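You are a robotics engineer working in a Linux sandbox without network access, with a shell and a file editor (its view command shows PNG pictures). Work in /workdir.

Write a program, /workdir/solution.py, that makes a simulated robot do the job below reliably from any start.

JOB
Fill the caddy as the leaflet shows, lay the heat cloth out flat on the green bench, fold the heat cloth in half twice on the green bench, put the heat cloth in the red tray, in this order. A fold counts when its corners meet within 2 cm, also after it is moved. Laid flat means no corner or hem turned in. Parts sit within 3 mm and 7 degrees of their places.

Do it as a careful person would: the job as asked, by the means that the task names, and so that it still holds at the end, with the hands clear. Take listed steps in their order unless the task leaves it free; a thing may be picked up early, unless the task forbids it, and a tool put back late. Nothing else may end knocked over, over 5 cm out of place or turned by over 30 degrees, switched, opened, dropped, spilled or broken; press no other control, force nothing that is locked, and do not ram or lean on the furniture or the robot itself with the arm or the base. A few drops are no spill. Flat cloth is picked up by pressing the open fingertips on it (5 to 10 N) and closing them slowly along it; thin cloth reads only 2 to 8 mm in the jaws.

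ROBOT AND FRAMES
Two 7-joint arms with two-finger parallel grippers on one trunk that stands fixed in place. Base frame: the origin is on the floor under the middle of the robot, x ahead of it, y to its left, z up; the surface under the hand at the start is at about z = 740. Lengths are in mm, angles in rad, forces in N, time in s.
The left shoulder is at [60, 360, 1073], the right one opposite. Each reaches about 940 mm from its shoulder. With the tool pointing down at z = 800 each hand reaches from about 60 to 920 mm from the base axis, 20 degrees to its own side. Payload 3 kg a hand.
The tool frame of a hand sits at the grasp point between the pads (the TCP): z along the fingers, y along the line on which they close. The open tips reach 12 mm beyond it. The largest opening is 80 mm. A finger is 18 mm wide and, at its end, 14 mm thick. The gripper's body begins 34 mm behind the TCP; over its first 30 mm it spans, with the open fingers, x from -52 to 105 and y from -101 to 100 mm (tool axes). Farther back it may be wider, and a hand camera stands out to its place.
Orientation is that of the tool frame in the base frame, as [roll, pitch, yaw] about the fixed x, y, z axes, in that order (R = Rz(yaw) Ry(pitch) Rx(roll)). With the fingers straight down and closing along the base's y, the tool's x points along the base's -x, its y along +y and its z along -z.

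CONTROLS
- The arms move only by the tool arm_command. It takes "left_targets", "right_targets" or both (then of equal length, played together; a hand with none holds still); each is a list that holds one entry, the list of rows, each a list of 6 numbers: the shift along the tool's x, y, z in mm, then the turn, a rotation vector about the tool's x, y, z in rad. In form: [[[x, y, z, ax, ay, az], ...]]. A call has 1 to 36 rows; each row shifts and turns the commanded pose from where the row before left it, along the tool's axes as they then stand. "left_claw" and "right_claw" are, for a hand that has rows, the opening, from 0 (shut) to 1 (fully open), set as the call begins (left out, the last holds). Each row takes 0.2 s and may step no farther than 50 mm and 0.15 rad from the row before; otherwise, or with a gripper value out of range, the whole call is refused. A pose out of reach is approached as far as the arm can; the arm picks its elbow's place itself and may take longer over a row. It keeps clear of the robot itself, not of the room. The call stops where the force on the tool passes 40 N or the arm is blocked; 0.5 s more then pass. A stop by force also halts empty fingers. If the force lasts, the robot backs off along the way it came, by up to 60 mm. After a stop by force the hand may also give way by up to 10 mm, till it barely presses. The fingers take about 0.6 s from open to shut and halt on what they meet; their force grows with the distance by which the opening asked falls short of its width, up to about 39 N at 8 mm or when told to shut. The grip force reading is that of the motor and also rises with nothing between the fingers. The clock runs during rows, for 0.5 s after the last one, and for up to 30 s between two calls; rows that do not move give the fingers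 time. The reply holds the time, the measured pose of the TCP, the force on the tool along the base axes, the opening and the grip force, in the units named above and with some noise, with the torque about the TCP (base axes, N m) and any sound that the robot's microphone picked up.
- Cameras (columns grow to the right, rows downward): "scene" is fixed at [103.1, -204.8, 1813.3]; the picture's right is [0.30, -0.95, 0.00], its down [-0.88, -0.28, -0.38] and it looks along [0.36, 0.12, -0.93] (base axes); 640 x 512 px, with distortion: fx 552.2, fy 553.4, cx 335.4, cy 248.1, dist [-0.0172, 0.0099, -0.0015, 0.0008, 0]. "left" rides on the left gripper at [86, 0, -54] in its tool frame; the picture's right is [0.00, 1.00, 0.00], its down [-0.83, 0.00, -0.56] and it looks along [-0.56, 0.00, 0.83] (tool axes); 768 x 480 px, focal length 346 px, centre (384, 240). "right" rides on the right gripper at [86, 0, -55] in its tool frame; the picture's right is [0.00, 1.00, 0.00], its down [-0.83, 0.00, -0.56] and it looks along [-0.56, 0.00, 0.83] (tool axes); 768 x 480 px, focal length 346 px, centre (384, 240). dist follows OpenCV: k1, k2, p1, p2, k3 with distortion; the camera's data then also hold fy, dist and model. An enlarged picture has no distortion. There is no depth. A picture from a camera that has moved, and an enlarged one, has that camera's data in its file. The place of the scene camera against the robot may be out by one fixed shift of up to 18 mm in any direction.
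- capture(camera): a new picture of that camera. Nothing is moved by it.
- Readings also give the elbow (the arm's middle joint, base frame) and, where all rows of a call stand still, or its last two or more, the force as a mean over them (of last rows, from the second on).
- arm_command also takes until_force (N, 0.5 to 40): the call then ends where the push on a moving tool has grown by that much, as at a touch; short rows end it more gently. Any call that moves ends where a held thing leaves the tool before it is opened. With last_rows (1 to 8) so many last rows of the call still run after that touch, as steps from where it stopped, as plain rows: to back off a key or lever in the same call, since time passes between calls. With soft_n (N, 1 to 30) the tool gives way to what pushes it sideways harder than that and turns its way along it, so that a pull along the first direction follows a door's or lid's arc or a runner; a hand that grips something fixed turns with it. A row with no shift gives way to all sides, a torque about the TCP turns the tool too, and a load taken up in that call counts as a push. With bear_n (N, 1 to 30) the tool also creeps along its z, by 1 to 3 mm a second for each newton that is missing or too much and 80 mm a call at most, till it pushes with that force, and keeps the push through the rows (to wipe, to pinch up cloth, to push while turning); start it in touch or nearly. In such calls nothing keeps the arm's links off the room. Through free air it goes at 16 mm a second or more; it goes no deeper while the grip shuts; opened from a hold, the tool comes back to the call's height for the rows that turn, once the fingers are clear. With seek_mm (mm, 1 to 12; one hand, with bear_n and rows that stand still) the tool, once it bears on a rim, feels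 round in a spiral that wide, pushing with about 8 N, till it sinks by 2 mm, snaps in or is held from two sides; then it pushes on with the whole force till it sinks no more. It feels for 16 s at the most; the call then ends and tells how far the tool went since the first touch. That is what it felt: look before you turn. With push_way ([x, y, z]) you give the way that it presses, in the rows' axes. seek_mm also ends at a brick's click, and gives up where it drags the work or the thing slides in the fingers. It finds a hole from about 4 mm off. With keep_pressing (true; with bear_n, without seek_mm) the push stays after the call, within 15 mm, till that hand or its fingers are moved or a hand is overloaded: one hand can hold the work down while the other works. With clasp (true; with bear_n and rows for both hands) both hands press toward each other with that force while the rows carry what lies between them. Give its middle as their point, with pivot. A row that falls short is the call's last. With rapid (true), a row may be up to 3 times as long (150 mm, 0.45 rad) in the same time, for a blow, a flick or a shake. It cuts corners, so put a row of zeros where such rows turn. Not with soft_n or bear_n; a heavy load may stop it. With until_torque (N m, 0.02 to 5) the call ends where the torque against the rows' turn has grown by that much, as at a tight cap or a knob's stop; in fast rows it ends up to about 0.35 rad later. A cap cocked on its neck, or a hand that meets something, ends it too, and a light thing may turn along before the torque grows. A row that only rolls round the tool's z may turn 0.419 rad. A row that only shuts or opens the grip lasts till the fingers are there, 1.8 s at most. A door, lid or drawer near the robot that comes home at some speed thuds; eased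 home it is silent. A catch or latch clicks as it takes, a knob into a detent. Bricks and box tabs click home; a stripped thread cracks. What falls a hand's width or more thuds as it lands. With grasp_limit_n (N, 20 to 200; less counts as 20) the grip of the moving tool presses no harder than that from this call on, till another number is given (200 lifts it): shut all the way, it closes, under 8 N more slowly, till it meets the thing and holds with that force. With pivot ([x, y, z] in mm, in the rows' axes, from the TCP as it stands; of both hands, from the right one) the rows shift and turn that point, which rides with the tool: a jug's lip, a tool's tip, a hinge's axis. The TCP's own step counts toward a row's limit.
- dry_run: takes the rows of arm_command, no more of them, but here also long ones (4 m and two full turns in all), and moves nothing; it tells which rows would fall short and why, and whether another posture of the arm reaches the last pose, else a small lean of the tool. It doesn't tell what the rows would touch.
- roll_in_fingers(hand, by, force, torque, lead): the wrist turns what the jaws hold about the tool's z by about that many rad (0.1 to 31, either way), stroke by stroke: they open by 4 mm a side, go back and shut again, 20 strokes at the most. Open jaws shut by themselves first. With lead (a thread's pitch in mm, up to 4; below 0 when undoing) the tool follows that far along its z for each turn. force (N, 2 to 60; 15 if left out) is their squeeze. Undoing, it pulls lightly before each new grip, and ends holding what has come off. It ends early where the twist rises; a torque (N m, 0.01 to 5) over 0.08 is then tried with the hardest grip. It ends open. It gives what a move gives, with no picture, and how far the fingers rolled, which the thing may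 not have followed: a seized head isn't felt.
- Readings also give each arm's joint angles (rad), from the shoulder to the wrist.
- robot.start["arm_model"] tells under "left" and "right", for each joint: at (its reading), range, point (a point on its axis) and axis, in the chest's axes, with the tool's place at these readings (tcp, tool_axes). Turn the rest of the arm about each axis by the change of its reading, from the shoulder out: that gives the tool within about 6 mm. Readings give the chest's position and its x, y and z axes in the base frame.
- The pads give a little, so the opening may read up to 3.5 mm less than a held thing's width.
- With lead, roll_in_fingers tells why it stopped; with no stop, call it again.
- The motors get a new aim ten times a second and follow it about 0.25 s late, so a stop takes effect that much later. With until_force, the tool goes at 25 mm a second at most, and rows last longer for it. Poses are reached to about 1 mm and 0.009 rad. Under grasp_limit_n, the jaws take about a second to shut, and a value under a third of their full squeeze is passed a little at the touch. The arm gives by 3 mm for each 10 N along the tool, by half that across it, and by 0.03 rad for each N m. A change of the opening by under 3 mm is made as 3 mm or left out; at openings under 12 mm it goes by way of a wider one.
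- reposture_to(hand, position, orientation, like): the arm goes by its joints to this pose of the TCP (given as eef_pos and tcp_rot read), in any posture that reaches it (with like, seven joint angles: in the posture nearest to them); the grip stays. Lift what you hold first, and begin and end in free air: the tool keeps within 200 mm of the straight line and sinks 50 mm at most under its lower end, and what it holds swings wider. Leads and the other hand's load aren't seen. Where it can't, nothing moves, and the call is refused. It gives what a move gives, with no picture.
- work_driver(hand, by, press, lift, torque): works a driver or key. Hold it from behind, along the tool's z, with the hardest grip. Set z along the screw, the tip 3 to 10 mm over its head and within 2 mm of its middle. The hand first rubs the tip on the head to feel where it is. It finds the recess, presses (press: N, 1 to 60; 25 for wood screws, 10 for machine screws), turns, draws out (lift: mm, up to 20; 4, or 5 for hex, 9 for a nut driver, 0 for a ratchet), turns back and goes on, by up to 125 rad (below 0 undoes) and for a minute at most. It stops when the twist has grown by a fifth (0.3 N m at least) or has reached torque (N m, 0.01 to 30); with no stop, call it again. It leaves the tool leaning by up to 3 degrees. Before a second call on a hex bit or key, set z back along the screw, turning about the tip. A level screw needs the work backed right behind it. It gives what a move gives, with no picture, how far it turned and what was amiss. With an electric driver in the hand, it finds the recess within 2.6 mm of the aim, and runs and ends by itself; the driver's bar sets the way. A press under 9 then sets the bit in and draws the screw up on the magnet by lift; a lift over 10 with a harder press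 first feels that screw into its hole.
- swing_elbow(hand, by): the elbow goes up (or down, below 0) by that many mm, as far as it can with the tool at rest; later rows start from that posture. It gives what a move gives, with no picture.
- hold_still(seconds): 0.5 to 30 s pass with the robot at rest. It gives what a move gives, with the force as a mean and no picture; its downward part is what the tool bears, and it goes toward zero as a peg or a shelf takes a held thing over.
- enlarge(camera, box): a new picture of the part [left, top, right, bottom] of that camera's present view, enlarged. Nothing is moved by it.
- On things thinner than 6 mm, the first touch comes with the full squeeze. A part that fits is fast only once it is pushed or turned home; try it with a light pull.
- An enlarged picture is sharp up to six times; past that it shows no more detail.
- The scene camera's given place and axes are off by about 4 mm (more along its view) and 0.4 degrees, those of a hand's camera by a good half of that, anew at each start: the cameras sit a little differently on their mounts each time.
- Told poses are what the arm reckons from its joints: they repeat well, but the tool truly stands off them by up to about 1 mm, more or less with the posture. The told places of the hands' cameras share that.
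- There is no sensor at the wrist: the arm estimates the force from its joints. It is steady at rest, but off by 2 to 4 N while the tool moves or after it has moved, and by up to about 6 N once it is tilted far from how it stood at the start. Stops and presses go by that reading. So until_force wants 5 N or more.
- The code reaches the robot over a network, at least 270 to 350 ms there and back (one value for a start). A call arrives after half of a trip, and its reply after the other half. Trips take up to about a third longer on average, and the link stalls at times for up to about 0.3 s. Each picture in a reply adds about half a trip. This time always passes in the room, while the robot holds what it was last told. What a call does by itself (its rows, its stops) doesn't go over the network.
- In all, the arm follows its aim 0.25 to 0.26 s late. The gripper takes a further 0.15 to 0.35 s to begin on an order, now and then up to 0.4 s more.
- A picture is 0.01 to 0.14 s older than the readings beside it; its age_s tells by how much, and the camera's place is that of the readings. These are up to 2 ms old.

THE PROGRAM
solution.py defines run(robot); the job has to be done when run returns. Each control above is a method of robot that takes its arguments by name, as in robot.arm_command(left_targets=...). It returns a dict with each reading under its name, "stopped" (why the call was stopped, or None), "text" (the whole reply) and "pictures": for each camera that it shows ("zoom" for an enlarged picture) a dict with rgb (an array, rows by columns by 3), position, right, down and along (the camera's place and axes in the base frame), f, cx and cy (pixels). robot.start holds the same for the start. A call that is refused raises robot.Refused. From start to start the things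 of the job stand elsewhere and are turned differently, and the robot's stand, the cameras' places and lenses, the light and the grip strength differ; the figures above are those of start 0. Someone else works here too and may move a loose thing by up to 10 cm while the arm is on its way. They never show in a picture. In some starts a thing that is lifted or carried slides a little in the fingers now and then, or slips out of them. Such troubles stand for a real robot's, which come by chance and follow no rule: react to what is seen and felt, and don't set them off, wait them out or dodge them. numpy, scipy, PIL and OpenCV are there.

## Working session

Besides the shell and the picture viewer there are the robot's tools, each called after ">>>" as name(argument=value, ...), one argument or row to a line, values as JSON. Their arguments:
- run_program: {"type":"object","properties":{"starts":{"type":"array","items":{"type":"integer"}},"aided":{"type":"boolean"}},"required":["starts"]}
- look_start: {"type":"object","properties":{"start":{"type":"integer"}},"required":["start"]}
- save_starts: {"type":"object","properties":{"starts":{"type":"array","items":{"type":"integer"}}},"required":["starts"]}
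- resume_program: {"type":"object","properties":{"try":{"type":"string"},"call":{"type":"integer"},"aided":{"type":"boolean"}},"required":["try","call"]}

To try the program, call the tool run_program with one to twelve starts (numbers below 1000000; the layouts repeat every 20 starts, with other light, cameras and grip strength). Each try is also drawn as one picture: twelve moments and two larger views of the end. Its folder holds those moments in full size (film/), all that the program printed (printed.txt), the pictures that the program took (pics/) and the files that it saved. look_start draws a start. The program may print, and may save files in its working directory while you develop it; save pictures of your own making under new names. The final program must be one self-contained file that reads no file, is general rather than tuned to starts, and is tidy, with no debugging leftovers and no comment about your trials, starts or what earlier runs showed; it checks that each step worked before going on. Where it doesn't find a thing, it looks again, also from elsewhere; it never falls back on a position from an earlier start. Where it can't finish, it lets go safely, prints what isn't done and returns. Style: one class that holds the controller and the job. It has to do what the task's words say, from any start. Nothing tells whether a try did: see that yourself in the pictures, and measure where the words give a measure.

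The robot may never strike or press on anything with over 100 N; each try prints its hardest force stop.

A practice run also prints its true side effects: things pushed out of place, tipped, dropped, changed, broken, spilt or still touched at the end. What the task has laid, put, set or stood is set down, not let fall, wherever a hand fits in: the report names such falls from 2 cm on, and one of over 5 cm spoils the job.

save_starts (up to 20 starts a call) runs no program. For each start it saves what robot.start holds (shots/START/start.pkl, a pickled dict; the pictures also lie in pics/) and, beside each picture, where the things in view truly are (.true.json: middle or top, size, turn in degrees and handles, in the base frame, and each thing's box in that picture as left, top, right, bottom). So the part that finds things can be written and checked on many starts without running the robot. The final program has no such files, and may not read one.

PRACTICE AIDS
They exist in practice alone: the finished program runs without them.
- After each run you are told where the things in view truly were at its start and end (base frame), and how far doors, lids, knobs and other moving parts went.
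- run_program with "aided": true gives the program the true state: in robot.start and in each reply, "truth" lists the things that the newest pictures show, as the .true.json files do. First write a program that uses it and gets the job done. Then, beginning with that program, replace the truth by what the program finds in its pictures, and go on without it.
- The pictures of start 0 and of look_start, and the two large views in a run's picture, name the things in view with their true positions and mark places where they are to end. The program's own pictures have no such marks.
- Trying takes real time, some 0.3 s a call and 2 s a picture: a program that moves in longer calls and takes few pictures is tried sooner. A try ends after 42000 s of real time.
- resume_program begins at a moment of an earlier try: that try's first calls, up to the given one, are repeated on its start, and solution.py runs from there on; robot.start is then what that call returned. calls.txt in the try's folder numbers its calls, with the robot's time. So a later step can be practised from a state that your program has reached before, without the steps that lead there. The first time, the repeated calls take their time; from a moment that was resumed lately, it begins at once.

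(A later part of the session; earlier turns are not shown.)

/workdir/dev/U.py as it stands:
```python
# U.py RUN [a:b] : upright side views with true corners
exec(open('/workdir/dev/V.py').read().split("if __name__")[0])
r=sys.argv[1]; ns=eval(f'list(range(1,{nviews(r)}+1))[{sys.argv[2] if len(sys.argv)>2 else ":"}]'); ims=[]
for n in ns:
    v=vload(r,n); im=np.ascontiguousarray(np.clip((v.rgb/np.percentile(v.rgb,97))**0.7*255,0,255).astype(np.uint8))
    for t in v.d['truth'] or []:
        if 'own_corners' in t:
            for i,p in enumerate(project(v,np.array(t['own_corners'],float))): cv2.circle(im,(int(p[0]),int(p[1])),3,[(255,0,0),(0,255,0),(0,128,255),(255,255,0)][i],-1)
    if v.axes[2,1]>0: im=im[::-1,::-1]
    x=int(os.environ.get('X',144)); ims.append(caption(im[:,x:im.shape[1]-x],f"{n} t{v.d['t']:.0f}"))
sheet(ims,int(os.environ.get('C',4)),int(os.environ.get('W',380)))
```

```bash
cd /workdir; cut -c1-200 runs/096_start116/log.txt | grep -v "side view"; X=0 C=3 W=520 python dev/U.py 096
```

```text
[515] start [[-173, -4, 1], [-169, 0, 0], [162, -4, 2], [169, 0, 3]]
[515] VARIANT inset=17,yaw=0
[534] pinch [('right', (757.4), 4.2, 23.1)]
[534] right [640.71 -22.63 754.53  44.22  22.     0.  ] ['right'] 4.2
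[543] fold crease [  7   0 -10  -6] spine [ -6   0 -12 -25] z [18 20 19 25] 26 [80.0, 4.2]
[548] fold crease [10  0  0 11] spine [-4  0 -2 -7] z [0 0 6 4] 14 [80.0, 4.2]
[558] laid crease [10  0  0 11] spine [-4  0 -1 -6] z [0 0 6 4] 13 [80.0, 18.1]
[564] view 1
[577] pressed 2.8 crease [10  0  0 11] spine [-4  0 -1 -6] z [0 0 6 4] 13 [80.0, 0.0]
[583] pressed 2.8 crease [10  0  0 12] spine [-4  0 -1 -6] z [0 0 6 4] 14 [80.0, 0.0]
[590] pressed 1.3 crease [10  0  0 12] spine [-4  0 -1 -6] z [0 0 6 4] 14 [80.0, 0.0]
[596] pressed 3.8 crease [10  0  0 12] spine [-4  0 -1 -6] z [0 0 6 4] 14 [80.0, 0.0]
[601] view 2
[618] regrip 0.0
[628] fold crease [10  0  0 12] spine [-4  0 -2 -7] z [0 0 6 4] 14 [80.0, 0.0]
[634] fold crease [10  0  0 12] spine [-4  0 -2 -7] z [0 0 6 4] 14 [80.0, 0.0]
[643] laid crease [10  0  0 12] spine [-5  0 -2 -5] z [0 0 6 5] 14 [80.0, 18.1]
[648] view 3
[652] end
```

View /workdir/v/m.png

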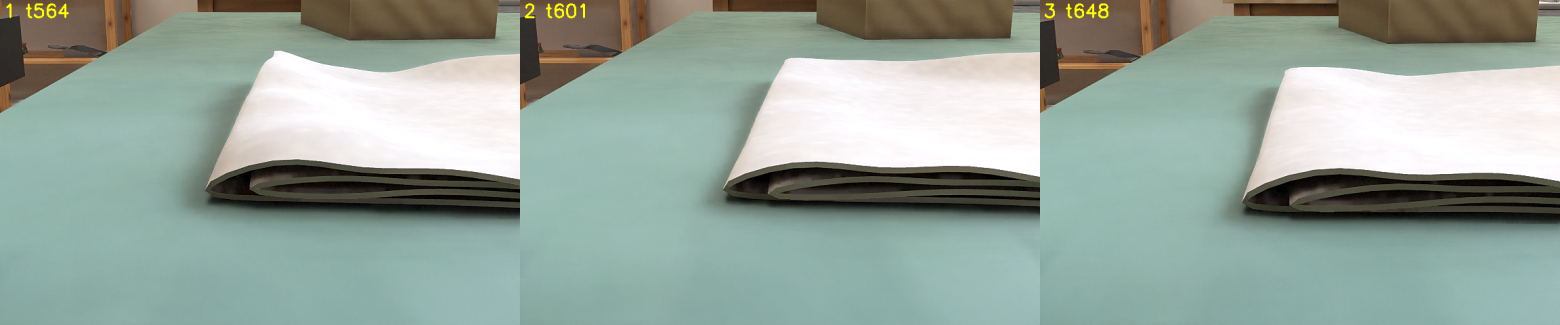

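```bash
cd /workdir && wc -l src/*.py && cat src/10_vision.py src/20_hand.py
```

```text
   501 src/10_vision.py
   164 src/20_hand.py
   168 src/30_cloth_vision.py
   301 src/35_cloth_plans.py
   169 src/40_control.py
   307 src/50_caddy.py
   282 src/60_cloth.py
   203 src/70_fold.py
  2095 total
"""Fill the stringer caddy, spread the heat cloth, fold it twice and put it in the red tray.

Lengths are in mm and angles in degrees, in the robot's base frame, unless said otherwise.
"""
from contextlib import suppress
from itertools import combinations, islice, product
from types import SimpleNamespace as Record

import cv2
import numpy as np
from scipy.ndimage import binary_fill_holes, map_coordinates, minimum_filter1d
from scipy.optimize import least_squares
from scipy.spatial import KDTree
from scipy.spatial.transform import Rotation

BENCH = 740.0
UP = np.array([0.0, 0.0, 1.0])

# The caddy in its own frame: x along the rows, y toward the row of tubes.
CADDY_HALF = (85.0, 55.0)
CADDY_TOP = BENCH + 34
HOLE_FLOOR = BENCH + 8
TUBE_HOLES = [(-63.0, 28.0), (-21.0, 28.0), (21.0, 28.0), (63.0, 28.0)]
DOTS = [(x, 7.0) for x, _ in TUBE_HOLES]
CANDLE_HOLES = [(-60.0, -28.0), (-20.0, -28.0)]
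BLOCK_HOLE = (19.0, -28.0)
GLUE_HOLE = (60.0, -28.0)
HOLE_RADII = [11.9] * 4 + [9.7, 9.7, 14.0, 14.9]
TUBE_COLOURS = ('red', 'black', 'blue', 'green')

# Per kind of part: the band of heights that shows its colour, and the heights to grip it at.
TUBE = Record(radius=11.1, height=114.0, band=(101.5, 113.2), grips=(90, 100, 108), square=False)
PARTS = {
    **{colour: TUBE for colour in TUBE_COLOURS},
    'candle': Record(radius=9.0, height=85.0, band=(0.0, 74.8), grips=(58, 65, 72), square=False),
    'block': Record(radius=12.8, height=50.0, band=(0.3, 49.6), grips=(43, 46, 50), square=True),
    'glue': Record(radius=13.8, height=88.0, band=(0.0, 62.0), grips=(57, 61, 65), square=False),
}

# Ranges of log(red/green), log(blue/green) and log(green), each relative to the bench's own.
COLOURS = {
    'red': ((0.7, 9), (-0.17, 0.5), (-9, 9)),
    'black': ((0.02, 0.4), (0.05, 0.48), (-9, -0.15)),
    'blue': ((-0.5, 0.15), (0.48, 9), (-9, 9)),
    'green': ((-9, 0.02), (-9, -0.27), (-9, 9)),
    'candle': ((0.06, 0.36), (0.01, 0.38), (-0.6, 9)),
    'block': ((0.14, 0.45), (-0.25, 0.2), (-0.85, 9)),
    'glue': ((-9, -0.05), (0.38, 9), (-9, 9)),
    'wood': ((0.35, 0.75), (-0.42, -0.07), (-0.4, 9)),
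    'paper': ((0.12, 0.38), (0.0, 0.28), (-0.45, 9)),
    'cloth': ((0.14, 0.62), (-0.35, 0.3), (-9, 9)),
    'bench': ((-0.22, 0.1), (-0.15, 0.27), (-9, 9)),
}


# ---------------------------------------------------------------- geometry

def heading(angle):
    """Level unit vector(s) at the given angle from the x axis."""
    a = np.radians(angle)
    return np.stack([np.cos(a), np.sin(a)], -1)


def bearing(vector):
    return np.degrees(np.arctan2(vector[1], vector[0]))


def wrap(angle, period=360):
    return (angle + period / 2) % period - period / 2


def norm(vector):
    return np.linalg.norm(vector, axis=-1)


def unit(vector):
    return vector / np.maximum(norm(vector), 1e-9)[..., None]


def across(vector):
    """The level vector turned a quarter turn to the left."""
    return np.stack([-vector[..., 1], vector[..., 0]], -1)


def turned(points, angle):
    points = np.asarray(points, float)
    cos, sin = heading(angle)
    return points * cos + across(points) * sin


def placed(points, pose):
    """Points of a thing's own frame in the base frame, for its pose (x, y, angle)."""
    return turned(points, pose[2]) + np.asarray(pose[:2])


def at(points, height):
    points = np.asarray(points, float)[..., :2]
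    return np.concatenate([points, np.broadcast_to(height, points.shape[:-1])[..., None]], -1)


def ring(radius, count=32, square=False):
    """Points on a circle or on a square (radius: a half side or two), and their outward normals."""
    if not square:
        normals = heading(np.arange(count) * 360 / count)
        return normals * radius, normals
    normals = np.repeat(heading(np.arange(4) * 90), count // 4, 0)
    along = np.tile(np.linspace(-0.85, 0.85, count // 4), 4)[:, None]
    return (normals + across(normals) * along) * radius, normals


def box(pose, low, high):
    """The corners of a rectangle that is given in a pose's own frame."""
    return placed([low, (high[0], low[1]), high, (low[0], high[1])], pose)


def gap(corners, points):
    """How far points lie outside a convex polygon, by its sides; negative inside."""
    normals = unit(across(np.roll(corners, -1, 0) - corners))
    normals *= np.sign(((corners - corners.mean(0)) * normals).sum(1))[:, None]
    return (points[..., :2] @ normals.T - (corners * normals).sum(1)).max(-1)


def grid(low, high, step):
    xs, ys = np.arange(low[0], high[0], step), np.arange(low[1], high[1], step)
    return np.stack(np.meshgrid(xs, ys, indexing='ij'), -1).astype(float)


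# ---------------------------------------------------------------- pictures

def tints(rgb):
    """Per pixel: log(red/green), log(blue/green) and log(green)."""
    log = np.log(cv2.GaussianBlur(rgb, (0, 0), 0.8) + 6)
    return np.dstack([log[..., 0] - log[..., 1], log[..., 2] - log[..., 1], log[..., 1]])


def make_view(picture, tool, opening):
    """A picture with its camera, and a mask of the pixels that the hand's own fingers leave free."""
    rgb = picture['rgb'].astype(np.float32)
    axes = np.stack([picture['right'], picture['down'], picture['along']], 1).astype(float)
    view = Record(rgb=rgb, tints=tints(rgb), told=(np.array(picture['position'], float), axes),
                  focal=picture['f'], centre=np.array([picture['cx'], picture['cy']]) - 0.5,
                  free=np.ones(rgb.shape[:2], np.float32), cast=None, maps={})
    mount(view, np.zeros(6))
    section = [(-3, 15), (17, 15), (17, -7), (29, -23), (29, -40), (8, -40), (-3, -7)]
    for side in (-1, 1):
        finger = [(x, side * (opening / 2 + y), z) for x in (-13, 13) for y, z in section]
        hide(view, tool[0] + tool[1].apply(finger))
    return view


def hide(view, points):
    """Leave the part of a picture that a convex thing covers out of all measuring."""
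    if ((points - view.position) @ view.axes[:, 2]).min() > 5:
        cv2.fillConvexPoly(view.free, cv2.convexHull(project(view, points).astype(np.int32)), 0)


def mount(view, error):
    """Set the camera's place from the told one and its mounting error (shift in mm, turn in rad)."""
    position, axes = view.told
    view.position = position + axes @ error[:3]
    view.axes = axes @ Rotation.from_rotvec(error[3:]).as_matrix()


def project(view, points):
    local = (points - view.position) @ view.axes
    return view.centre + view.focal * local[..., :2] / np.maximum(local[..., 2:], 1.0)


def unproject(view, pixels, height):
    """Where the rays through the pixels meet the level plane at that height."""
    rays = at((pixels - view.centre) / view.focal, 1.0) @ view.axes.T
    reach = (height - view.position[2]) / np.minimum(rays[..., 2], -1e-3)
    return view.position[:2] + rays[..., :2] * reach[..., None]


def sample(view, image, points):
    """The image's values at points of the room; zero outside the picture."""
    pixels = project(view, points).astype(np.float32).reshape(-1, 2)
    padded = np.concatenate([pixels, np.zeros((-len(pixels) % 1024, 2), np.float32)])
    values = cv2.remap(image, padded.reshape(-1, 1024, 2), None, cv2.INTER_LINEAR)
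    return values.reshape(len(padded), -1)[:len(pixels)].reshape(points.shape[:-1] + image.shape[2:])


def colour_cast(views):
    """The tints of the bench, which fills most of the work area, where it mirrors the sky least."""
    area = at(grid((380, -250), (700, 500), 6), BENCH)
    seen = np.concatenate([sample(v, v.tints, area)[sample(v, v.free, area) > 0.99] for v in views])
    rough = np.median(seen[seen[:, 0] < np.percentile(seen[:, 0], 40)], 0)
    seen = seen[(np.abs(seen - rough) < (0.15, 0.3, 9)).all(1)]
    return np.median(seen[seen[:, 1] < np.percentile(seen[:, 1], 30)], 0)


def coloured(view, name):
    """Per pixel, from 0 to 1, how well it has the named colour."""
    if name not in view.maps:
        low, high = np.array(COLOURS[name]).T
        relative = view.tints - view.cast
        inside = np.minimum(relative - low, high - relative) / (0.06, 0.06, 0.2) + 0.5
        glare = (view.rgb[..., :2].min(-1) > 249) * (name in ('block', 'candle', 'cloth', 'paper'))
        view.maps[name] = np.clip(inside.min(-1), glare, 1).astype(np.float32)
    return view.maps[name]


def blend(views, name, points):
    """The mean match with a colour at the points over the views, and how many views see them."""
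    seen = [sample(v, v.free, points) for v in views]
    total = sum(sample(v, coloured(v, name), points) * s for v, s in zip(views, seen))
    return total / np.maximum(sum(seen), 0.5), sum(seen)


def grown(mask, radius):
    """A mask grown by a radius in cells, or shrunk where that is negative."""
    if radius < 0:
        return ~grown(~mask, -radius)
    return cv2.distanceTransform(np.uint8(~mask), cv2.DIST_L2, cv2.DIST_MASK_PRECISE) <= radius


def opened(mask, radius):
    return grown(grown(mask, -radius), radius)


def largest(mask):
    """The largest connected part of a mask."""
    count, labels, stats, _ = cv2.connectedComponentsWithStats(np.uint8(mask))
    return labels == 1 + stats[1:, cv2.CC_STAT_AREA].argmax() if count > 1 else mask


def match_pattern(cells, maps, pattern, angles):
    """The pose at which a level pattern best fits maps of the cells, and that fit from 0 to 1.

    For points of its own frame, the pattern gives one set of weights, for or against, for each map.
    """
    step = cells[1, 0, 0] - cells[0, 0, 0]
    count = int(230 / step)
    patch = grid((-count, -count), (count + 1, count + 1), 1) * step
    best = (None, -1.0)
    for angle in angles:
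        scores = 1
        for values, weights in zip(maps, pattern(turned(patch, -angle))):
            kernel = (weights / np.abs(weights).sum()).astype(np.float32)
            scores *= 0.5 + cv2.filter2D(np.float32(values - 0.5), -1, kernel, borderType=cv2.BORDER_CONSTANT)
        if scores.max() > best[1]:
            best = (np.append(cells.reshape(-1, 2)[scores.argmax()], angle), float(scores.max()))
    return best


def match_colour(views, name, heights, weights, cells, angles, bench):
    """The pose on the bench at which a level pattern of weights best fits a colour seen at all heights."""
    blends = [blend(views, name, at(cells, height)) for height in heights]
    colour = np.min([np.where(seen > 0.5, match, 0.5) for match, seen in blends], 0) * (gap(bench, cells) < -10)
    return match_pattern(cells, [colour], lambda points: [weights(points)], angles)[0]


def find_edges(view, points, normals, reach, darker=False):
    """Along each level normal, the offset of the strongest edge within reach, and its strength."""
    pixel = np.median(norm(points - view.position)) / view.focal
    step = max(pixel / 2, reach / 24)
    offsets = np.arange(-int(reach / step) - 3, int(reach / step) + 4) * step
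    line = points[:, None] + at(normals, 0.0)[:, None] * offsets[:, None]
    colours = cv2.GaussianBlur(sample(view, view.rgb, line), (0, 1), 1.5)
    change = (colours[:, 4:] - colours[:, :-4]) / (colours.mean((1, 2))[:, None, None] + 20)
    strength = norm(change) + (0 if darker else 2 * norm(change - change.mean(-1, keepdims=True)))
    if darker:
        strength *= change.sum(-1) < 0
    rows, peak = np.arange(len(points)), 1 + strength[:, 1:-1].argmax(1)
    before, top, after = (strength[rows, peak + i] for i in (-1, 0, 1))
    shift = np.clip((after - before) / (2 * (2 * top - before - after) + 1e-9), -1, 1)
    usable = (sample(view, view.free, line).min(1) > 0.99) & (top >= np.maximum(before, after))
    return offsets[peak + 2] + shift * step, top * usable


def fit_outline(views, outline, pose, reaches, darker=False):
    """Move a pose till outline(view, pose) lies on edges. Also gives the seen share that does."""
    pose = np.array(pose, float)
    for reach in reaches:
        rows, offsets, weights = [], [], []
        for view in views:
            points, normals = outline(view, pose)
            offset, strength = find_edges(view, points, normals, reach, darker)
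            lever = np.radians((across(points[:, :2] - pose[:2]) * normals).sum(1))
            rows.append(np.column_stack([normals, lever]))
            offsets.append(offset)
            weights.append(np.clip(strength / 0.15 - 0.3, 0, 1))
        rows, offsets, weights = map(np.concatenate, (rows, offsets, weights))
        change = np.zeros(3)
        for width in np.geomspace(reach, reach / 6, 6):
            robust = weights / (1 + ((offsets - rows @ change) / width) ** 2) ** 2
            change = np.linalg.solve((rows.T * robust) @ rows + 1e-3 * np.eye(3), (rows.T * robust) @ offsets)
        pose += change
    seen = sum(sample(view, view.free, outline(view, pose)[0]).sum() for view in views)
    on_edge = (weights > 0.3) & (np.abs(offsets - rows @ change) < reach / 2)
    return pose, float(on_edge.sum() / max(seen, len(on_edge) / 4))


# ---------------------------------------------------------------- the caddy and the parts

def caddy_outline(_, pose):
    """The edges of the caddy's top face, with normals that point away from the bare wood."""
    rings = [ring(np.array(CADDY_HALF), 64, square=True)]
    centres = TUBE_HOLES + CANDLE_HOLES + [BLOCK_HOLE, GLUE_HOLE] + DOTS
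    for centre, radius in zip(centres, HOLE_RADII + [4.5] * 4):
        points, normals = ring(radius, 24 if radius > 5 else 12, square=centre == BLOCK_HOLE)
        rings.append((points + centre, -normals))
    points, normals = (np.concatenate(each) for each in zip(*rings))
    return at(placed(points, pose), CADDY_TOP), turned(normals, pose[2])


def caddy_weights(points):
    outside = (np.abs(points) - CADDY_HALF).max(-1)
    weights = 1.0 * (outside < 0) - 1.0 * ((outside >= 0) & (outside < 12))
    for centre, radius in zip(TUBE_HOLES + CANDLE_HOLES + [BLOCK_HOLE, GLUE_HOLE], HOLE_RADII):
        weights[norm(points - centre) < radius] = -2
    return weights


def find_caddy(views, bench, low, high):
    """The caddy's pose within an area, and the share of its edges that is seen there."""
    rough = match_colour(views, 'wood', [CADDY_TOP], caddy_weights, grid(low, high, 3), range(0, 360, 6), bench)
    fits = [fit_outline(views, caddy_outline, rough + (0, 0, turn), (7, 5, 3, 2), True) for turn in (0, 180)]
    return max(fits, key=lambda fit: fit[1])


def calibrate(views, pose):
    """The camera's mounting error and the caddy's pose from close views of the caddy, or None."""
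    def misfit(values):
        points, normals = caddy_outline(None, values[6:9])
        points = points[:, :2] + values[9] * normals  # blur makes the bright wood look a little wider
        errors = [values[:6] / (1, 1, 2, 0.0017, 0.0017, 0.0017)]  # the mount is never far out
        for view, (pixels, good) in zip(views, edges):
< truncated lines 340-388 >
...me], places, angle, foot)
        margin = np.clip(2.5 * norm(points[0, 0] - view.position) / view.focal, 1.5, 3.5)
        inner, outer = (points + at(normals, 0.0) * offset for offset in (-margin, margin))
        seen = sample(view, view.free, outer) * sample(view, view.free, inner)
        step = norm((sample(view, view.tints, inner) - sample(view, view.tints, outer)) / (0.12, 0.12, 0.45))
        inside, outside = (sample(view, coloured(view, name), each) for each in (inner, outer))
        if name == 'glue':  # its nozzle and label are white
            inside = np.maximum(inside, 0.6 * sample(view, coloured(view, 'candle'), inner))
        total = total + inside * (1 - 0.5 * outside) * np.minimum(step, 1) * seen
        count = count + seen
    support = total / np.maximum(count, min(len(views), 2) * 0.8)
    weakest = support[..., :24].reshape(-1, 4, 6).mean(-1).min(-1)
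    return 0.6 * support.mean(-1) + 0.4 * weakest


def find_parts(views, name, places, count=1, apart=22, foot=BENCH):
    """The likeliest of the places for an upright part, as (pose, score), best first."""
    part = PARTS[name]
    for share, probes in ((0.1, 2), (0.35, 6)):
        rim = at(places[:, None] + ring(part.radius - 3.5, probes)[0], foot + part.band[1])
        places = places[blend(views, name, rim)[0].mean(-1) > share] if len(places) else places
    if not len(places):
        return []
    angles = np.arange(0, 90, 10) if part.square else [0]
    scores = np.array([part_scores(views, name, places, angle, foot) for angle in angles])
    if name in ('block', 'candle') and apart > part.radius:  # folds of the cloth can look like these
        around = at(places[:, None] + ring(part.radius + 14, 12)[0], foot + part.band[1])
        scores *= 1 - 0.7 * blend(views, 'cloth', around)[0].mean(-1)
    found = []
    for _ in range(count):
        turn, index = np.unravel_index(scores.argmax(), scores.shape)
        found.append((np.append(places[index], angles[turn]), float(scores[turn, index])))
        scores[:, norm(places - places[index]) < apart] = 0
    return found


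def fit_part(view, name, pose, foot=BENCH):
    """The exact pose of a part near a rough one, and from 0 to 1 how sure that is."""
    def outline(seen_from, trial):
        return part_outline(seen_from, PARTS[name], trial[:2], trial[2], foot)

    found = find_parts([view], name, grid(pose[:2] - 9, pose[:2] + 9.5, 1).reshape(-1, 2), 3, 4, foot)
    fits = [fit_outline([view], outline, rough, (3, 2, 1.2)) for rough in [pose] + [each for each, _ in found]]
    return max(((fit, 0.6 * share + 0.4 * part_scores([view], name, fit[None, :2], fit[2], foot)[0])
                for fit, share in fits), key=lambda fit: fit[1])


def top_shows(views, name, pose, foot):
    """From 0 to 1, how well the top of an upright part has its colour."""
    rim = placed(ring(PARTS[name].radius - 4, 8)[0], pose)
    return blend(views, name, at(rim, foot + PARTS[name].band[1]))[0].mean()


def find_lying(views, name, cells, allowed=True):
    """The pose of the middle of a part that lies on the bench, and how well it fits there."""
    part = PARTS[name]
    half = np.array([part.band[1] / 2, part.radius])
    points = at(cells, BENCH + part.radius)
    colour, seen = blend(views, name, points)
    mean = sum(sample(v, v.tints - v.cast, points) * sample(v, v.free, points)[..., None] for v in views)
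    levels = np.uint8(np.clip(128 + mean / np.maximum(seen, 0.5)[..., None] * (100, 100, 30), 0, 255))
    around = cv2.medianBlur(levels, 2 * int(45 / (cells[1, 0, 0] - cells[0, 0, 0])) + 1)
    stands_out = np.clip(norm(levels - np.float32(around)) / 10 - 0.6, 0, 1)

    def pattern(local):
        outside = (np.abs(local) - half).max(-1)
        band = (outside < -1) & (local[..., 0] > part.band[0] - half[0])
        return 1.0 * (outside < -1), -1.0 * ((outside > 2) & (outside < 9)), 1.0 * band

    def outline(_, pose):
        rim, normals = ring(half, 48, square=True)
        return at(placed(rim, pose), BENCH + part.radius), turned(normals, pose[2])

    pose, score = match_pattern(cells, [stands_out, stands_out, colour * allowed], pattern, range(0, 360, 6))
    return fit_outline(views, outline, pose, (4, 3, 2))[0], score


def top_forward(view, name, pose):
    """The pose of a lying part, turned so that it points from its foot to its cap, wick or nozzle."""
    part = PARTS[name]

    def top_likeness(trial):
        patch = grid((-24, -15), (14, 15.1), 0.5) + (part.band[1] / 2, 0)
        colours = sample(view, np.log(view.rgb + 10), at(placed(patch, trial), BENCH + part.radius))
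        if part is TUBE:  # the cap ends in a step of colour
            profile = colours[:, 14:47].mean(1)
            return norm(profile[20:38] - profile[14:32]).max()
        profile, side = colours[53:61].mean(0), 7 if name == 'candle' else 22
        return max(min(norm(profile[i] - profile[i - side]), norm(profile[i] - profile[i + side]))
                   for i in range(26, 35))

    return max((pose, pose + (0, 0, 180)), key=top_likeness)


def find_leaflet(views, bench):
    """The middle of the leaflet's front foot, with the direction in which it leans back."""
    def weights(points):
        depth, side = points[..., 0], np.abs(points[..., 1])
        foot, before = (depth > 0) & (depth < 12), (depth < 0) & (depth > -14)
        return 1.0 * (foot & (side < 205)) - (before & (side < 225)) - 2 * (foot & (side > 215))
    cells = grid((450, -450), (1000, 800), 4)
    return match_colour(views, 'paper', [BENCH + 3], weights, cells, range(-40, 41, 2), bench)


def find_tray(views, bench):
    def weights(points):
        outside = np.abs(points).max(-1) - 115
        return 1.0 * ((outside < 0) & (outside > -30)) - ((outside >= 0) & (outside < 20))
    cells = grid((200, -750), (900, 100), 3)
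    return match_colour(views, 'red', [BENCH + 2, BENCH + 30], weights, cells, range(-44, 46, 2), bench)


def find_bench(views):
    """The corners of the part of the green bench that the views show."""
    cells = grid((150, -800), (1150, 800), 5)
    green = opened(blend(views, 'bench', at(cells, BENCH))[0] > 0.6, 4)
    top = cells[green & largest(grown(green, 6))].astype(np.float32)
    return cv2.boxPoints(cv2.minAreaRect(top)).astype(float)


def heap(views, cells):
    """The cells that the cloth covers: its colour, over more room than any part takes."""
    step = cells[1, 0, 0] - cells[0, 0, 0]
    return grown(opened(blend(views, 'cloth', at(cells, BENCH + 10))[0] > 0.5, 24 / step), 12 / step)


# ---------------------------------------------------------------- the hand and its ways
# A tool pose is (x, y, z, yaw, pitch, roll). With all angles zero the fingers point down, close
# along y, and the camera is on the robot's side. Pitch leans the wrist away from the camera.

DOWN = Rotation.from_euler('y', 180, degrees=True)
SHOULDERS = {'left': np.array([60.0, 360.0, 1073.0]), 'right': np.array([60.0, -360.0, 1073.0])}
OTHER = {'left': 'right', 'right': 'left'}
WRIST_REACH = (292.0, 768.0)
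OUTWARD = {'left': -90.0, 'right': 90.0}  # yaws at which the hands face each other, cameras outward
LEAFLET_TOP = BENCH + 265
CARRY = HOLE_FLOOR + TUBE.height + 28  # height at which the foot of a part clears all others


def orientation(poses):
    return Rotation.from_euler('ZYX', np.asarray(poses, float)[..., 3:], degrees=True) * DOWN


def tool_pose(place, height, yaw=0.0, pitch=0.0, roll=0.0):
    return np.array([place[0], place[1], height, yaw, pitch, roll], float)


def raised(poses, height):
    poses = np.array(poses, float)
    poses[..., 2] = height
    return poses


def pose_with(point, place, pose):
    """The pose, shifted so that a point of the tool's frame comes to a place."""
    return np.r_[place - orientation(pose).apply(point), pose[3:]]


def rows_between(poses):
    """The rows of a command that leads through the poses."""
    turns = orientation(poses)
    back = turns[:-1].inv()
    return np.hstack([back.apply(np.diff(poses[:, :3], axis=0)), (back * turns[1:]).as_rotvec()]).tolist()


def wrist_offset(hand, poses):
    """From the shoulder to the wrist."""
    return poses[..., :3] - 210 * orientation(poses).apply(UP) - SHOULDERS[hand]


def strain(hand, poses):
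    """How far poses go beyond the arm's easy range, in mm of reach or degrees of twist."""
    offset = wrist_offset(hand, poses)
    twist = (poses[..., 3] - bearing(offset.T)) * (1 if hand == 'left' else -1)
    return np.max([WRIST_REACH[0] - norm(offset), norm(offset) - WRIST_REACH[1], -200 - twist, twist - 110], 0)


def within_reach(hand, poses):
    """The poses, shifted toward or away from the shoulder as far as the arm needs it."""
    offset = wrist_offset(hand, poses)
    low, high = (np.sqrt(np.maximum(limit ** 2 - offset[:, 2] ** 2, 0)) for limit in WRIST_REACH)
    level = norm(offset[:, :2])
    poses = poses.copy()
    poses[:, :2] += unit(offset[:, :2]) * (np.clip(level, low, high) - level)[:, None]
    return poses


def clearance(poses, opening, points, closing=False):
    """For each pose, how near the hand comes to any of the points; negative where it covers one."""
    half, inner = opening / 2, -1e3 if closing else opening / 2
    boxes = np.array([  # spans along the tool's x, sideways from its middle, and behind the TCP
        (-9, 9, inner, half + 14, -12, 6), (-9, 9, inner, half + 17, 6, 12), (-9, 9, inner, half + 21, 12, 17),
        (-10, 10, inner, half + 26, 17, 35), (-21, 21, -1e3, 101, 34, 100), (-27, 27, -1e3, 101, 55, 100),
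        (-52, 0, -1e3, 17, 44, 100), (0, 80, -1e3, 17, 69, 100), (75, 106, -1e3, 16, 49, 100),
        (-58, 58, -1e3, 58, 100, 280)], np.float32)
    poses = np.atleast_2d(poses)
    nearest = np.full(len(poses), 60.0)
    for index, (pose, axes) in enumerate(zip(poses, orientation(poses).as_matrix())):
        local = ((points - pose[:3]) @ axes * (1, 1, -1)).astype(np.float32)
        local[:, 1] = np.abs(local[:, 1])
        local = local[(np.abs(local[:, :2]).max(1) < 150) & (local[:, 2] > -50), None]
        if len(local):
            outside = np.maximum(boxes[:, ::2] - local, local - boxes[:, 1::2])
            nearest[index] = (norm(np.maximum(outside, 0)) + np.minimum(outside.max(-1), 0)).min()
    return nearest


def part_points(name, pose, foot=BENCH):
    """Points on the surface of an upright part."""
    part = PARTS[name]
    rim = placed(ring(part.radius, 16, part.square)[0], pose)
    top = part.height if name in TUBE_COLOURS else part.band[1]
    layers = [at(rim, foot + height) for height in np.arange(top, 20, -9)]
    return np.vstack(layers + [at([pose] * 3, foot + np.linspace(top, part.height, 3))])


def caddy_points(pose):
    return at(placed(grid((-85, -55), (86, 56), 10).reshape(-1, 2), pose), CADDY_TOP)


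def leaflet_points(pose):
    points = grid((0, -216), (193, 217), 12).reshape(-1, 2)
    heights = np.interp(points[:, 0], (0, 136, 160, 193), (BENCH + 15, LEAFLET_TOP, LEAFLET_TOP, BENCH + 15))
    return at(placed(points, pose), heights)


def tray_points(pose):
    return at(placed(ring(115, 80, square=True)[0], pose), BENCH + 30)


def grip_options(name, pose, height, pitch, shift, opening, points):
    """The tool poses within reach that hold a standing part, with the room that each leaves."""
    yaws = pose[2] + np.arange(-450, 451, 90 if PARTS[name].square else 5)
    poses = np.column_stack([at(pose[:2] + heading(yaws) * shift, height), yaws, 0 * yaws + pitch, 0 * yaws])
    strains = np.maximum(strain('left', poses), strain('left', poses + (0, 0, 70, 0, 0, 0)))
    poses, strains = poses[strains < 0], strains[strains < 0]
    room = clearance(poses, opening, points[norm(points[:, :2] - pose[:2]) < 230]) if len(poses) else strains
    return poses, room, 0.02 * np.maximum(strains + 30, 0)


def plan_transfers(name, start, goal, floor, points):
    """Ways to take a part from one pose to another, best first.

    The hand keeps its lean, so that the part stays upright. A deep grip holds best; where neighbours
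    leave no room for it, it is higher or off centre, or ends a little above the floor of the hole.
    """
    part = PARTS[name]
    shifts, drops = ((0, -4, 4), (0, 6, 12, 16) if floor > BENCH else (0,)) if part.square else ((0,), (0,))
    plans = []
    for grip, pitch, shift, drop in product(part.grips, range(-30, 31, 10), shifts, drops):
        base = 0.15 * (grip - part.grips[0]) + max(0.04 * pitch, -0.08 * pitch) + 0.2 * abs(shift) + 0.13 * drop
        if len(plans) >= 8 and base > sorted(plan.cost for plan in plans)[7]:
            continue
        picks, pick_room, pick_cost = grip_options(name, start, BENCH + grip, pitch, shift,
                                                   2 * part.radius + 14, points)
        places, room, cost = grip_options(name, goal, floor + drop + grip, pitch, shift, 2 * part.radius + 3, points)
        pick_cost = pick_cost + 0.06 * np.maximum(12 - pick_room, 0) ** 2 + 1e3 * (pick_room < 2)
        cost = cost + 0.25 * np.maximum(3 - room, 0) ** 2 + 1e3 * (room < -4)
        costs = base + pick_cost[:, None] + cost + 0.003 * np.abs(picks[:, 3:4] - places[:, 3])
        if costs.size and costs.min() < 1e3:
            pick, place = np.unravel_index(costs.argmin(), costs.shape)
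            plans.append(Record(pick=picks[pick], place=places[place], shift=shift, drop=drop, cost=costs.min(),
                                room=(pick_room[pick], room[place]), carry=CARRY + grip))
    return sorted(plans, key=lambda plan: plan.cost)[:8]


def plan_rightings(name, pose, points):
    """Ways to grip a part that lies, best first, each with the pitch at which the hand sets it down.

    A hand that leans far enough can stand the part up; the arm does that best with a lean to its side.
    Otherwise it only takes the part to a better place.
    """
    part = PARTS[name]
    middle, plans = part.band[1] / 2, []
    for turn, pitch, share in product(range(-540, 541, 180), (-27, -14, 0, 15, 30, 50), (0.45, 0.6, 0.75)):
        place = placed((2 * middle * share - middle, 0), pose)
        pick = tool_pose(place, BENCH + 17 - 2 * (pitch == 0), pose[2] + turn, pitch)
        upright = pitch == (-27 if turn % 360 else 50) and 2 * middle * share > 36
        askew = abs(pick[3] - bearing(place - SHOULDERS['left'][:2]) + 60)
        if strain('left', raised([pick] * 2, (pick[2], 960))).max() > 0 or (abs(pitch) > 20 and askew > 80):
            continue
        room = clearance(pick, 2 * part.radius + 16, points)[0]
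        if room > 2:
            foot = at(placed((-middle, 0), pose), BENCH + part.radius) if upright else at(place, BENCH)
            plans.append(Record(pick=pick, foot=foot, upright=upright,
                                pitch=pitch + upright * (90 if turn % 360 else -90),
                                cost=0.1 * abs(2 * middle * share - 65) + 0.02 * askew - min(room, 12) - 8 * upright))
    return sorted(plans, key=lambda plan: plan.cost)[:8]
```

```bash
cd /workdir && cat src/30_cloth_vision.py
```

```text
# ---------------------------------------------------------------- seeing the cloth

CLOTH = 330.0
CLOTH_TOP = BENCH + 1.5


def height_map(views, cells):
    """The height of the surface over each cell, from where the grain of the views agrees best."""
    def smooth(image, width):
        return cv2.GaussianBlur(image, (0, 0), width)

    grains = []
    for view in views:
        grey = np.log(view.rgb.mean(-1) + 10)
        grain = smooth(grey, 0.8) - smooth(grey, 3.0)
        grains.append(np.dstack([grain / np.sqrt(smooth(grain ** 2, 3.0) + 1e-5), view.free]))
    levels = np.r_[np.arange(-3, 15, 1.0), np.arange(15, 70, 2.0)]
    agreement = []
    for level in levels:
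        seen = [sample(view, grain, at(cells, BENCH + level)) for view, grain in zip(views, grains)]
        pairs = [(one[..., 1] * other[..., 1], one[..., 0] * other[..., 0]) for one, other in combinations(seen, 2)]
        agreement.append(smooth(sum(free * match for free, match in pairs), 3.0)
                         / np.maximum(smooth(sum(free for free, _ in pairs), 3.0), 0.5))
    return np.float32(levels[np.argmax(agreement, 0)]), np.max(agreement, 0)


def mounting_shift(views, cells):
    """How far a camera is out sideways, from two views that it took at one place, half a turn apart."""
    points, step = at(cells, CLOTH_TOP), cells[1, 0, 0] - cells[0, 0, 0]
    first, second = (cv2.GaussianBlur(blend([view], 'bench', points)[0], (0, 0), 2) for view in views)
    free = grown(blend(views, 'bench', points)[1] > 1.99, -12)
    with suppress(cv2.error):
        warp = cv2.findTransformECC(first, second, np.eye(2, 3, dtype=np.float32), cv2.MOTION_TRANSLATION,
                                    (3, 50, 1e-5), np.uint8(free), 5)[1]
        return np.clip(warp[::-1, 2] * step @ views[0].axes[:2, :2] / 2, -9, 9)
    return np.zeros(2)


def outline_of(mask, cells, spacing=2.0):
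    """The border of a mask as evenly spaced points, counterclockwise."""
    border = max(cv2.findContours(np.uint8(mask), cv2.RETR_EXTERNAL, cv2.CHAIN_APPROX_NONE)[0], key=len)[:, 0]
    points = cells[border[:, 1], border[:, 0]]
    points = sum(np.roll(points, shift, 0) * weight for shift, weight in ((-1, 0.25), (0, 0.5), (1, 0.25)))
    if cv2.contourArea(np.float32(points), oriented=True) < 0:
        points = points[::-1]
    lengths = np.r_[0, np.cumsum(norm(np.diff(points, axis=0)))]
    return np.column_stack([np.interp(np.arange(0, lengths[-1], spacing), lengths, axis) for axis in points.T])


def find_cloth(views, cells, allowed):
    """The cloth as the views show it: its mask, heights, outline and share of its full area. Or None."""
    step = cells[1, 0, 0] - cells[0, 0, 0]
    colour, _ = blend(views, 'cloth', at(cells, CLOTH_TOP))
    mask = largest(opened(binary_fill_holes((colour > 0.6) & allowed), 2 / step))
    if mask.sum() * step ** 2 < 0.05 * CLOTH ** 2:
        return None
    heights = cv2.medianBlur(height_map(views, cells)[0], 5)
    return Record(cells=cells, mask=mask, heights=heights, outline=outline_of(mask, cells),
                  centre=cells[mask].mean(0), share=mask.sum() * step ** 2 / CLOTH ** 2)


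def value_at(cloth, values, points):
    """The values of a map of the cloth's cells at points."""
    indices = (points - cloth.cells[0, 0]) / (cloth.cells[1, 0, 0] - cloth.cells[0, 0, 0])
    return map_coordinates(np.float32(values), np.moveaxis(indices, -1, 0), order=1)


def height_near(cloth, place, radius, percentile=70):
    near = cloth.mask & (norm(cloth.cells - place) < radius)
    return float(np.percentile(cloth.heights[near], percentile)) if near.any() else 0.0


def meeting(first, second):
    """Where two lines meet, each given by a point and a direction."""
    normal = across(second[1])
    slope = first[1] @ normal
    return first[0] + first[1] * ((second[0] - first[0]) @ normal) / (slope if abs(slope) > 1e-6 else 1e-6)


def find_tips(cloth):
    """The tips of the cloth's outline, each with its two hems and how much it looks like a true corner.

    Where the cloth lies doubled along a diagonal, the tip near its middle is two corners, one on the other.
    """
    outline = cloth.outline
    triangular = cloth.share > max(0.42, 0.84 * cv2.minEnclosingTriangle(np.float32(outline[:, None]))[0] / CLOTH ** 2)
    back, ahead = (np.roll(outline, shift, 0) - outline for shift in (11, -11))
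    angles = (bearing(back.T) - bearing(ahead.T)) % 360
    tips = []
    for index in np.flatnonzero((angles == minimum_filter1d(angles, 21, mode='wrap')) & (angles < 150)):
        arms = [outline[(index + way * np.arange(4, 19)) % len(outline)] for way in (1, -1)]
        lines = [(arm.mean(0), unit(arm[-5:].mean(0) - arm[:5].mean(0))) for arm in arms]
        bend = max(np.ptp((arm - point) @ across(way)) for arm, (point, way) in zip(arms, lines))
        blunt = norm(meeting(*lines) - outline[index])
        inward = heading(bearing(ahead[index]) + angles[index] / 2)
        height = height_near(cloth, outline[index] + inward * 14, 14)
        likeness = (np.interp(angles[index], (30, 75, 103, 125, 150), (0.7, 1, 1, 0.4, 0.2))
                    * np.interp(height, (6, 12, 25), (1, 0.6, 0.35)) * np.interp(bend, (2, 8), (1, 0.6))
                    * np.interp(blunt, (3, 9), (1, 0.6)))
        tips.append(Record(place=meeting(*lines) if blunt < 4 else outline[index], hems=[way for _, way in lines],
                           inward=inward, angle=angles[index], height=height, bend=bend, likeness=likeness,
                           doubled=triangular and norm(outline[index] - cloth.centre) < 195))
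    return tips


def fit_quadrangle(outline):
    """The corners, counterclockwise, of the four-sided shape that an outline follows."""
    corners = cv2.boxPoints(cv2.minAreaRect(np.float32(outline))).astype(float)
    if cv2.contourArea(np.float32(corners), oriented=True) < 0:
        corners = corners[::-1]
    for reach in (25, 8, 4):
        lines = []
        for start, end in zip(corners, np.roll(corners, -1, 0)):
            way, length = unit(end - start), norm(end - start)
            along, inside = (outline - start) @ way, (outline - start) @ across(way)
            near = (along > 20) & (along < length - 20) & (np.abs(inside) < reach)
            slope, offset = np.polyfit(along[near], inside[near], 1) if near.sum() > 20 else (0, 0)
            lines.append((start + across(way) * offset, unit(way + across(way) * slope)))
        corners = np.array([meeting(lines[index - 1], lines[index]) for index in range(4)])
    return corners


def find_corners(cloth):
    """The corners of a cloth that lies four-sided: where each should be, its true tip, and the way out."""
    corners = fit_quadrangle(cloth.outline)
    sides = unit(np.roll(corners, -1, 0) - corners)
    ways = unit(np.roll(sides, 1, 0) - sides)
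    return corners, cloth.outline[(cloth.outline @ ways.T).argmax(0)], ways


def flaw_at(cloth, place, way, lack):
    """What is amiss at a place on the outline: how much cloth is lacking there, and how far it stands up.

    It is a tent if the edge is lower than the cloth behind it, and a curl otherwise.
    """
    edge, behind = (height_near(cloth, place - way * depth, 6, 50) for depth in (6, 22))
    return Record(place=place, way=way, lack=lack, height=max(edge, behind), tent=behind > max(edge + 2, 8),
                  thickness=height_near(cloth, place - way * 8, 20))


def find_flaws(cloth):
    """Where the cloth falls short of a full square or stands up, worst first.

    Of two opposite hems that may be the cause of a lack, the one that is turned in is the thicker.
    """
    tree, (corners, tips, ways) = KDTree(cloth.outline), find_corners(cloth)
    ends = np.where(norm(tips - corners)[:, None] > 9, corners, tips)
    sides = np.roll(ends, -1, 0) - ends
    lacks = np.maximum(CLOTH - 2 - norm(sides), 0)
    shares = np.linspace(0.1, 0.9, 17)[:, None]
    flaws = []
    for index, (corner, end, side) in enumerate(zip(corners, ends, sides)):
        outward = -across(unit(side))
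        hem = end + side * shares + outward * np.interp(shares, (0, 1), lacks[[index - 1, index - 3]])
        for points, way, (most, highest) in ((corner[None], ways[index], (9, 8.5)), (hem, outward, (10, 14))):
            depths, nearest = tree.query(points)
            depths *= value_at(cloth, cloth.mask, points) < 0.5
            found = [flaw_at(cloth, place, unit(point - place + 10 * way) if depth else way, depth)
                     for point, place, depth in zip(points, cloth.outline[nearest], depths)]
            sizes = np.array([max(flaw.lack / most, flaw.height / highest) for flaw in found])
            weights = np.cumsum(sizes ** 3 * (sizes > 1))
            if weights[-1]:
                flaws.append(found[np.searchsorted(weights, weights[-1] / 2)])
    flaws = [flaw for flaw in flaws if flaw.thickness > 4.5 or not any(
        flaw.way @ other.way < -0.95 and other.thickness >= flaw.thickness + 2 for other in flaws)]
    return sorted(flaws, key=lambda flaw: -max(flaw.lack, flaw.height) * min(flaw.thickness + 1, 8))
```

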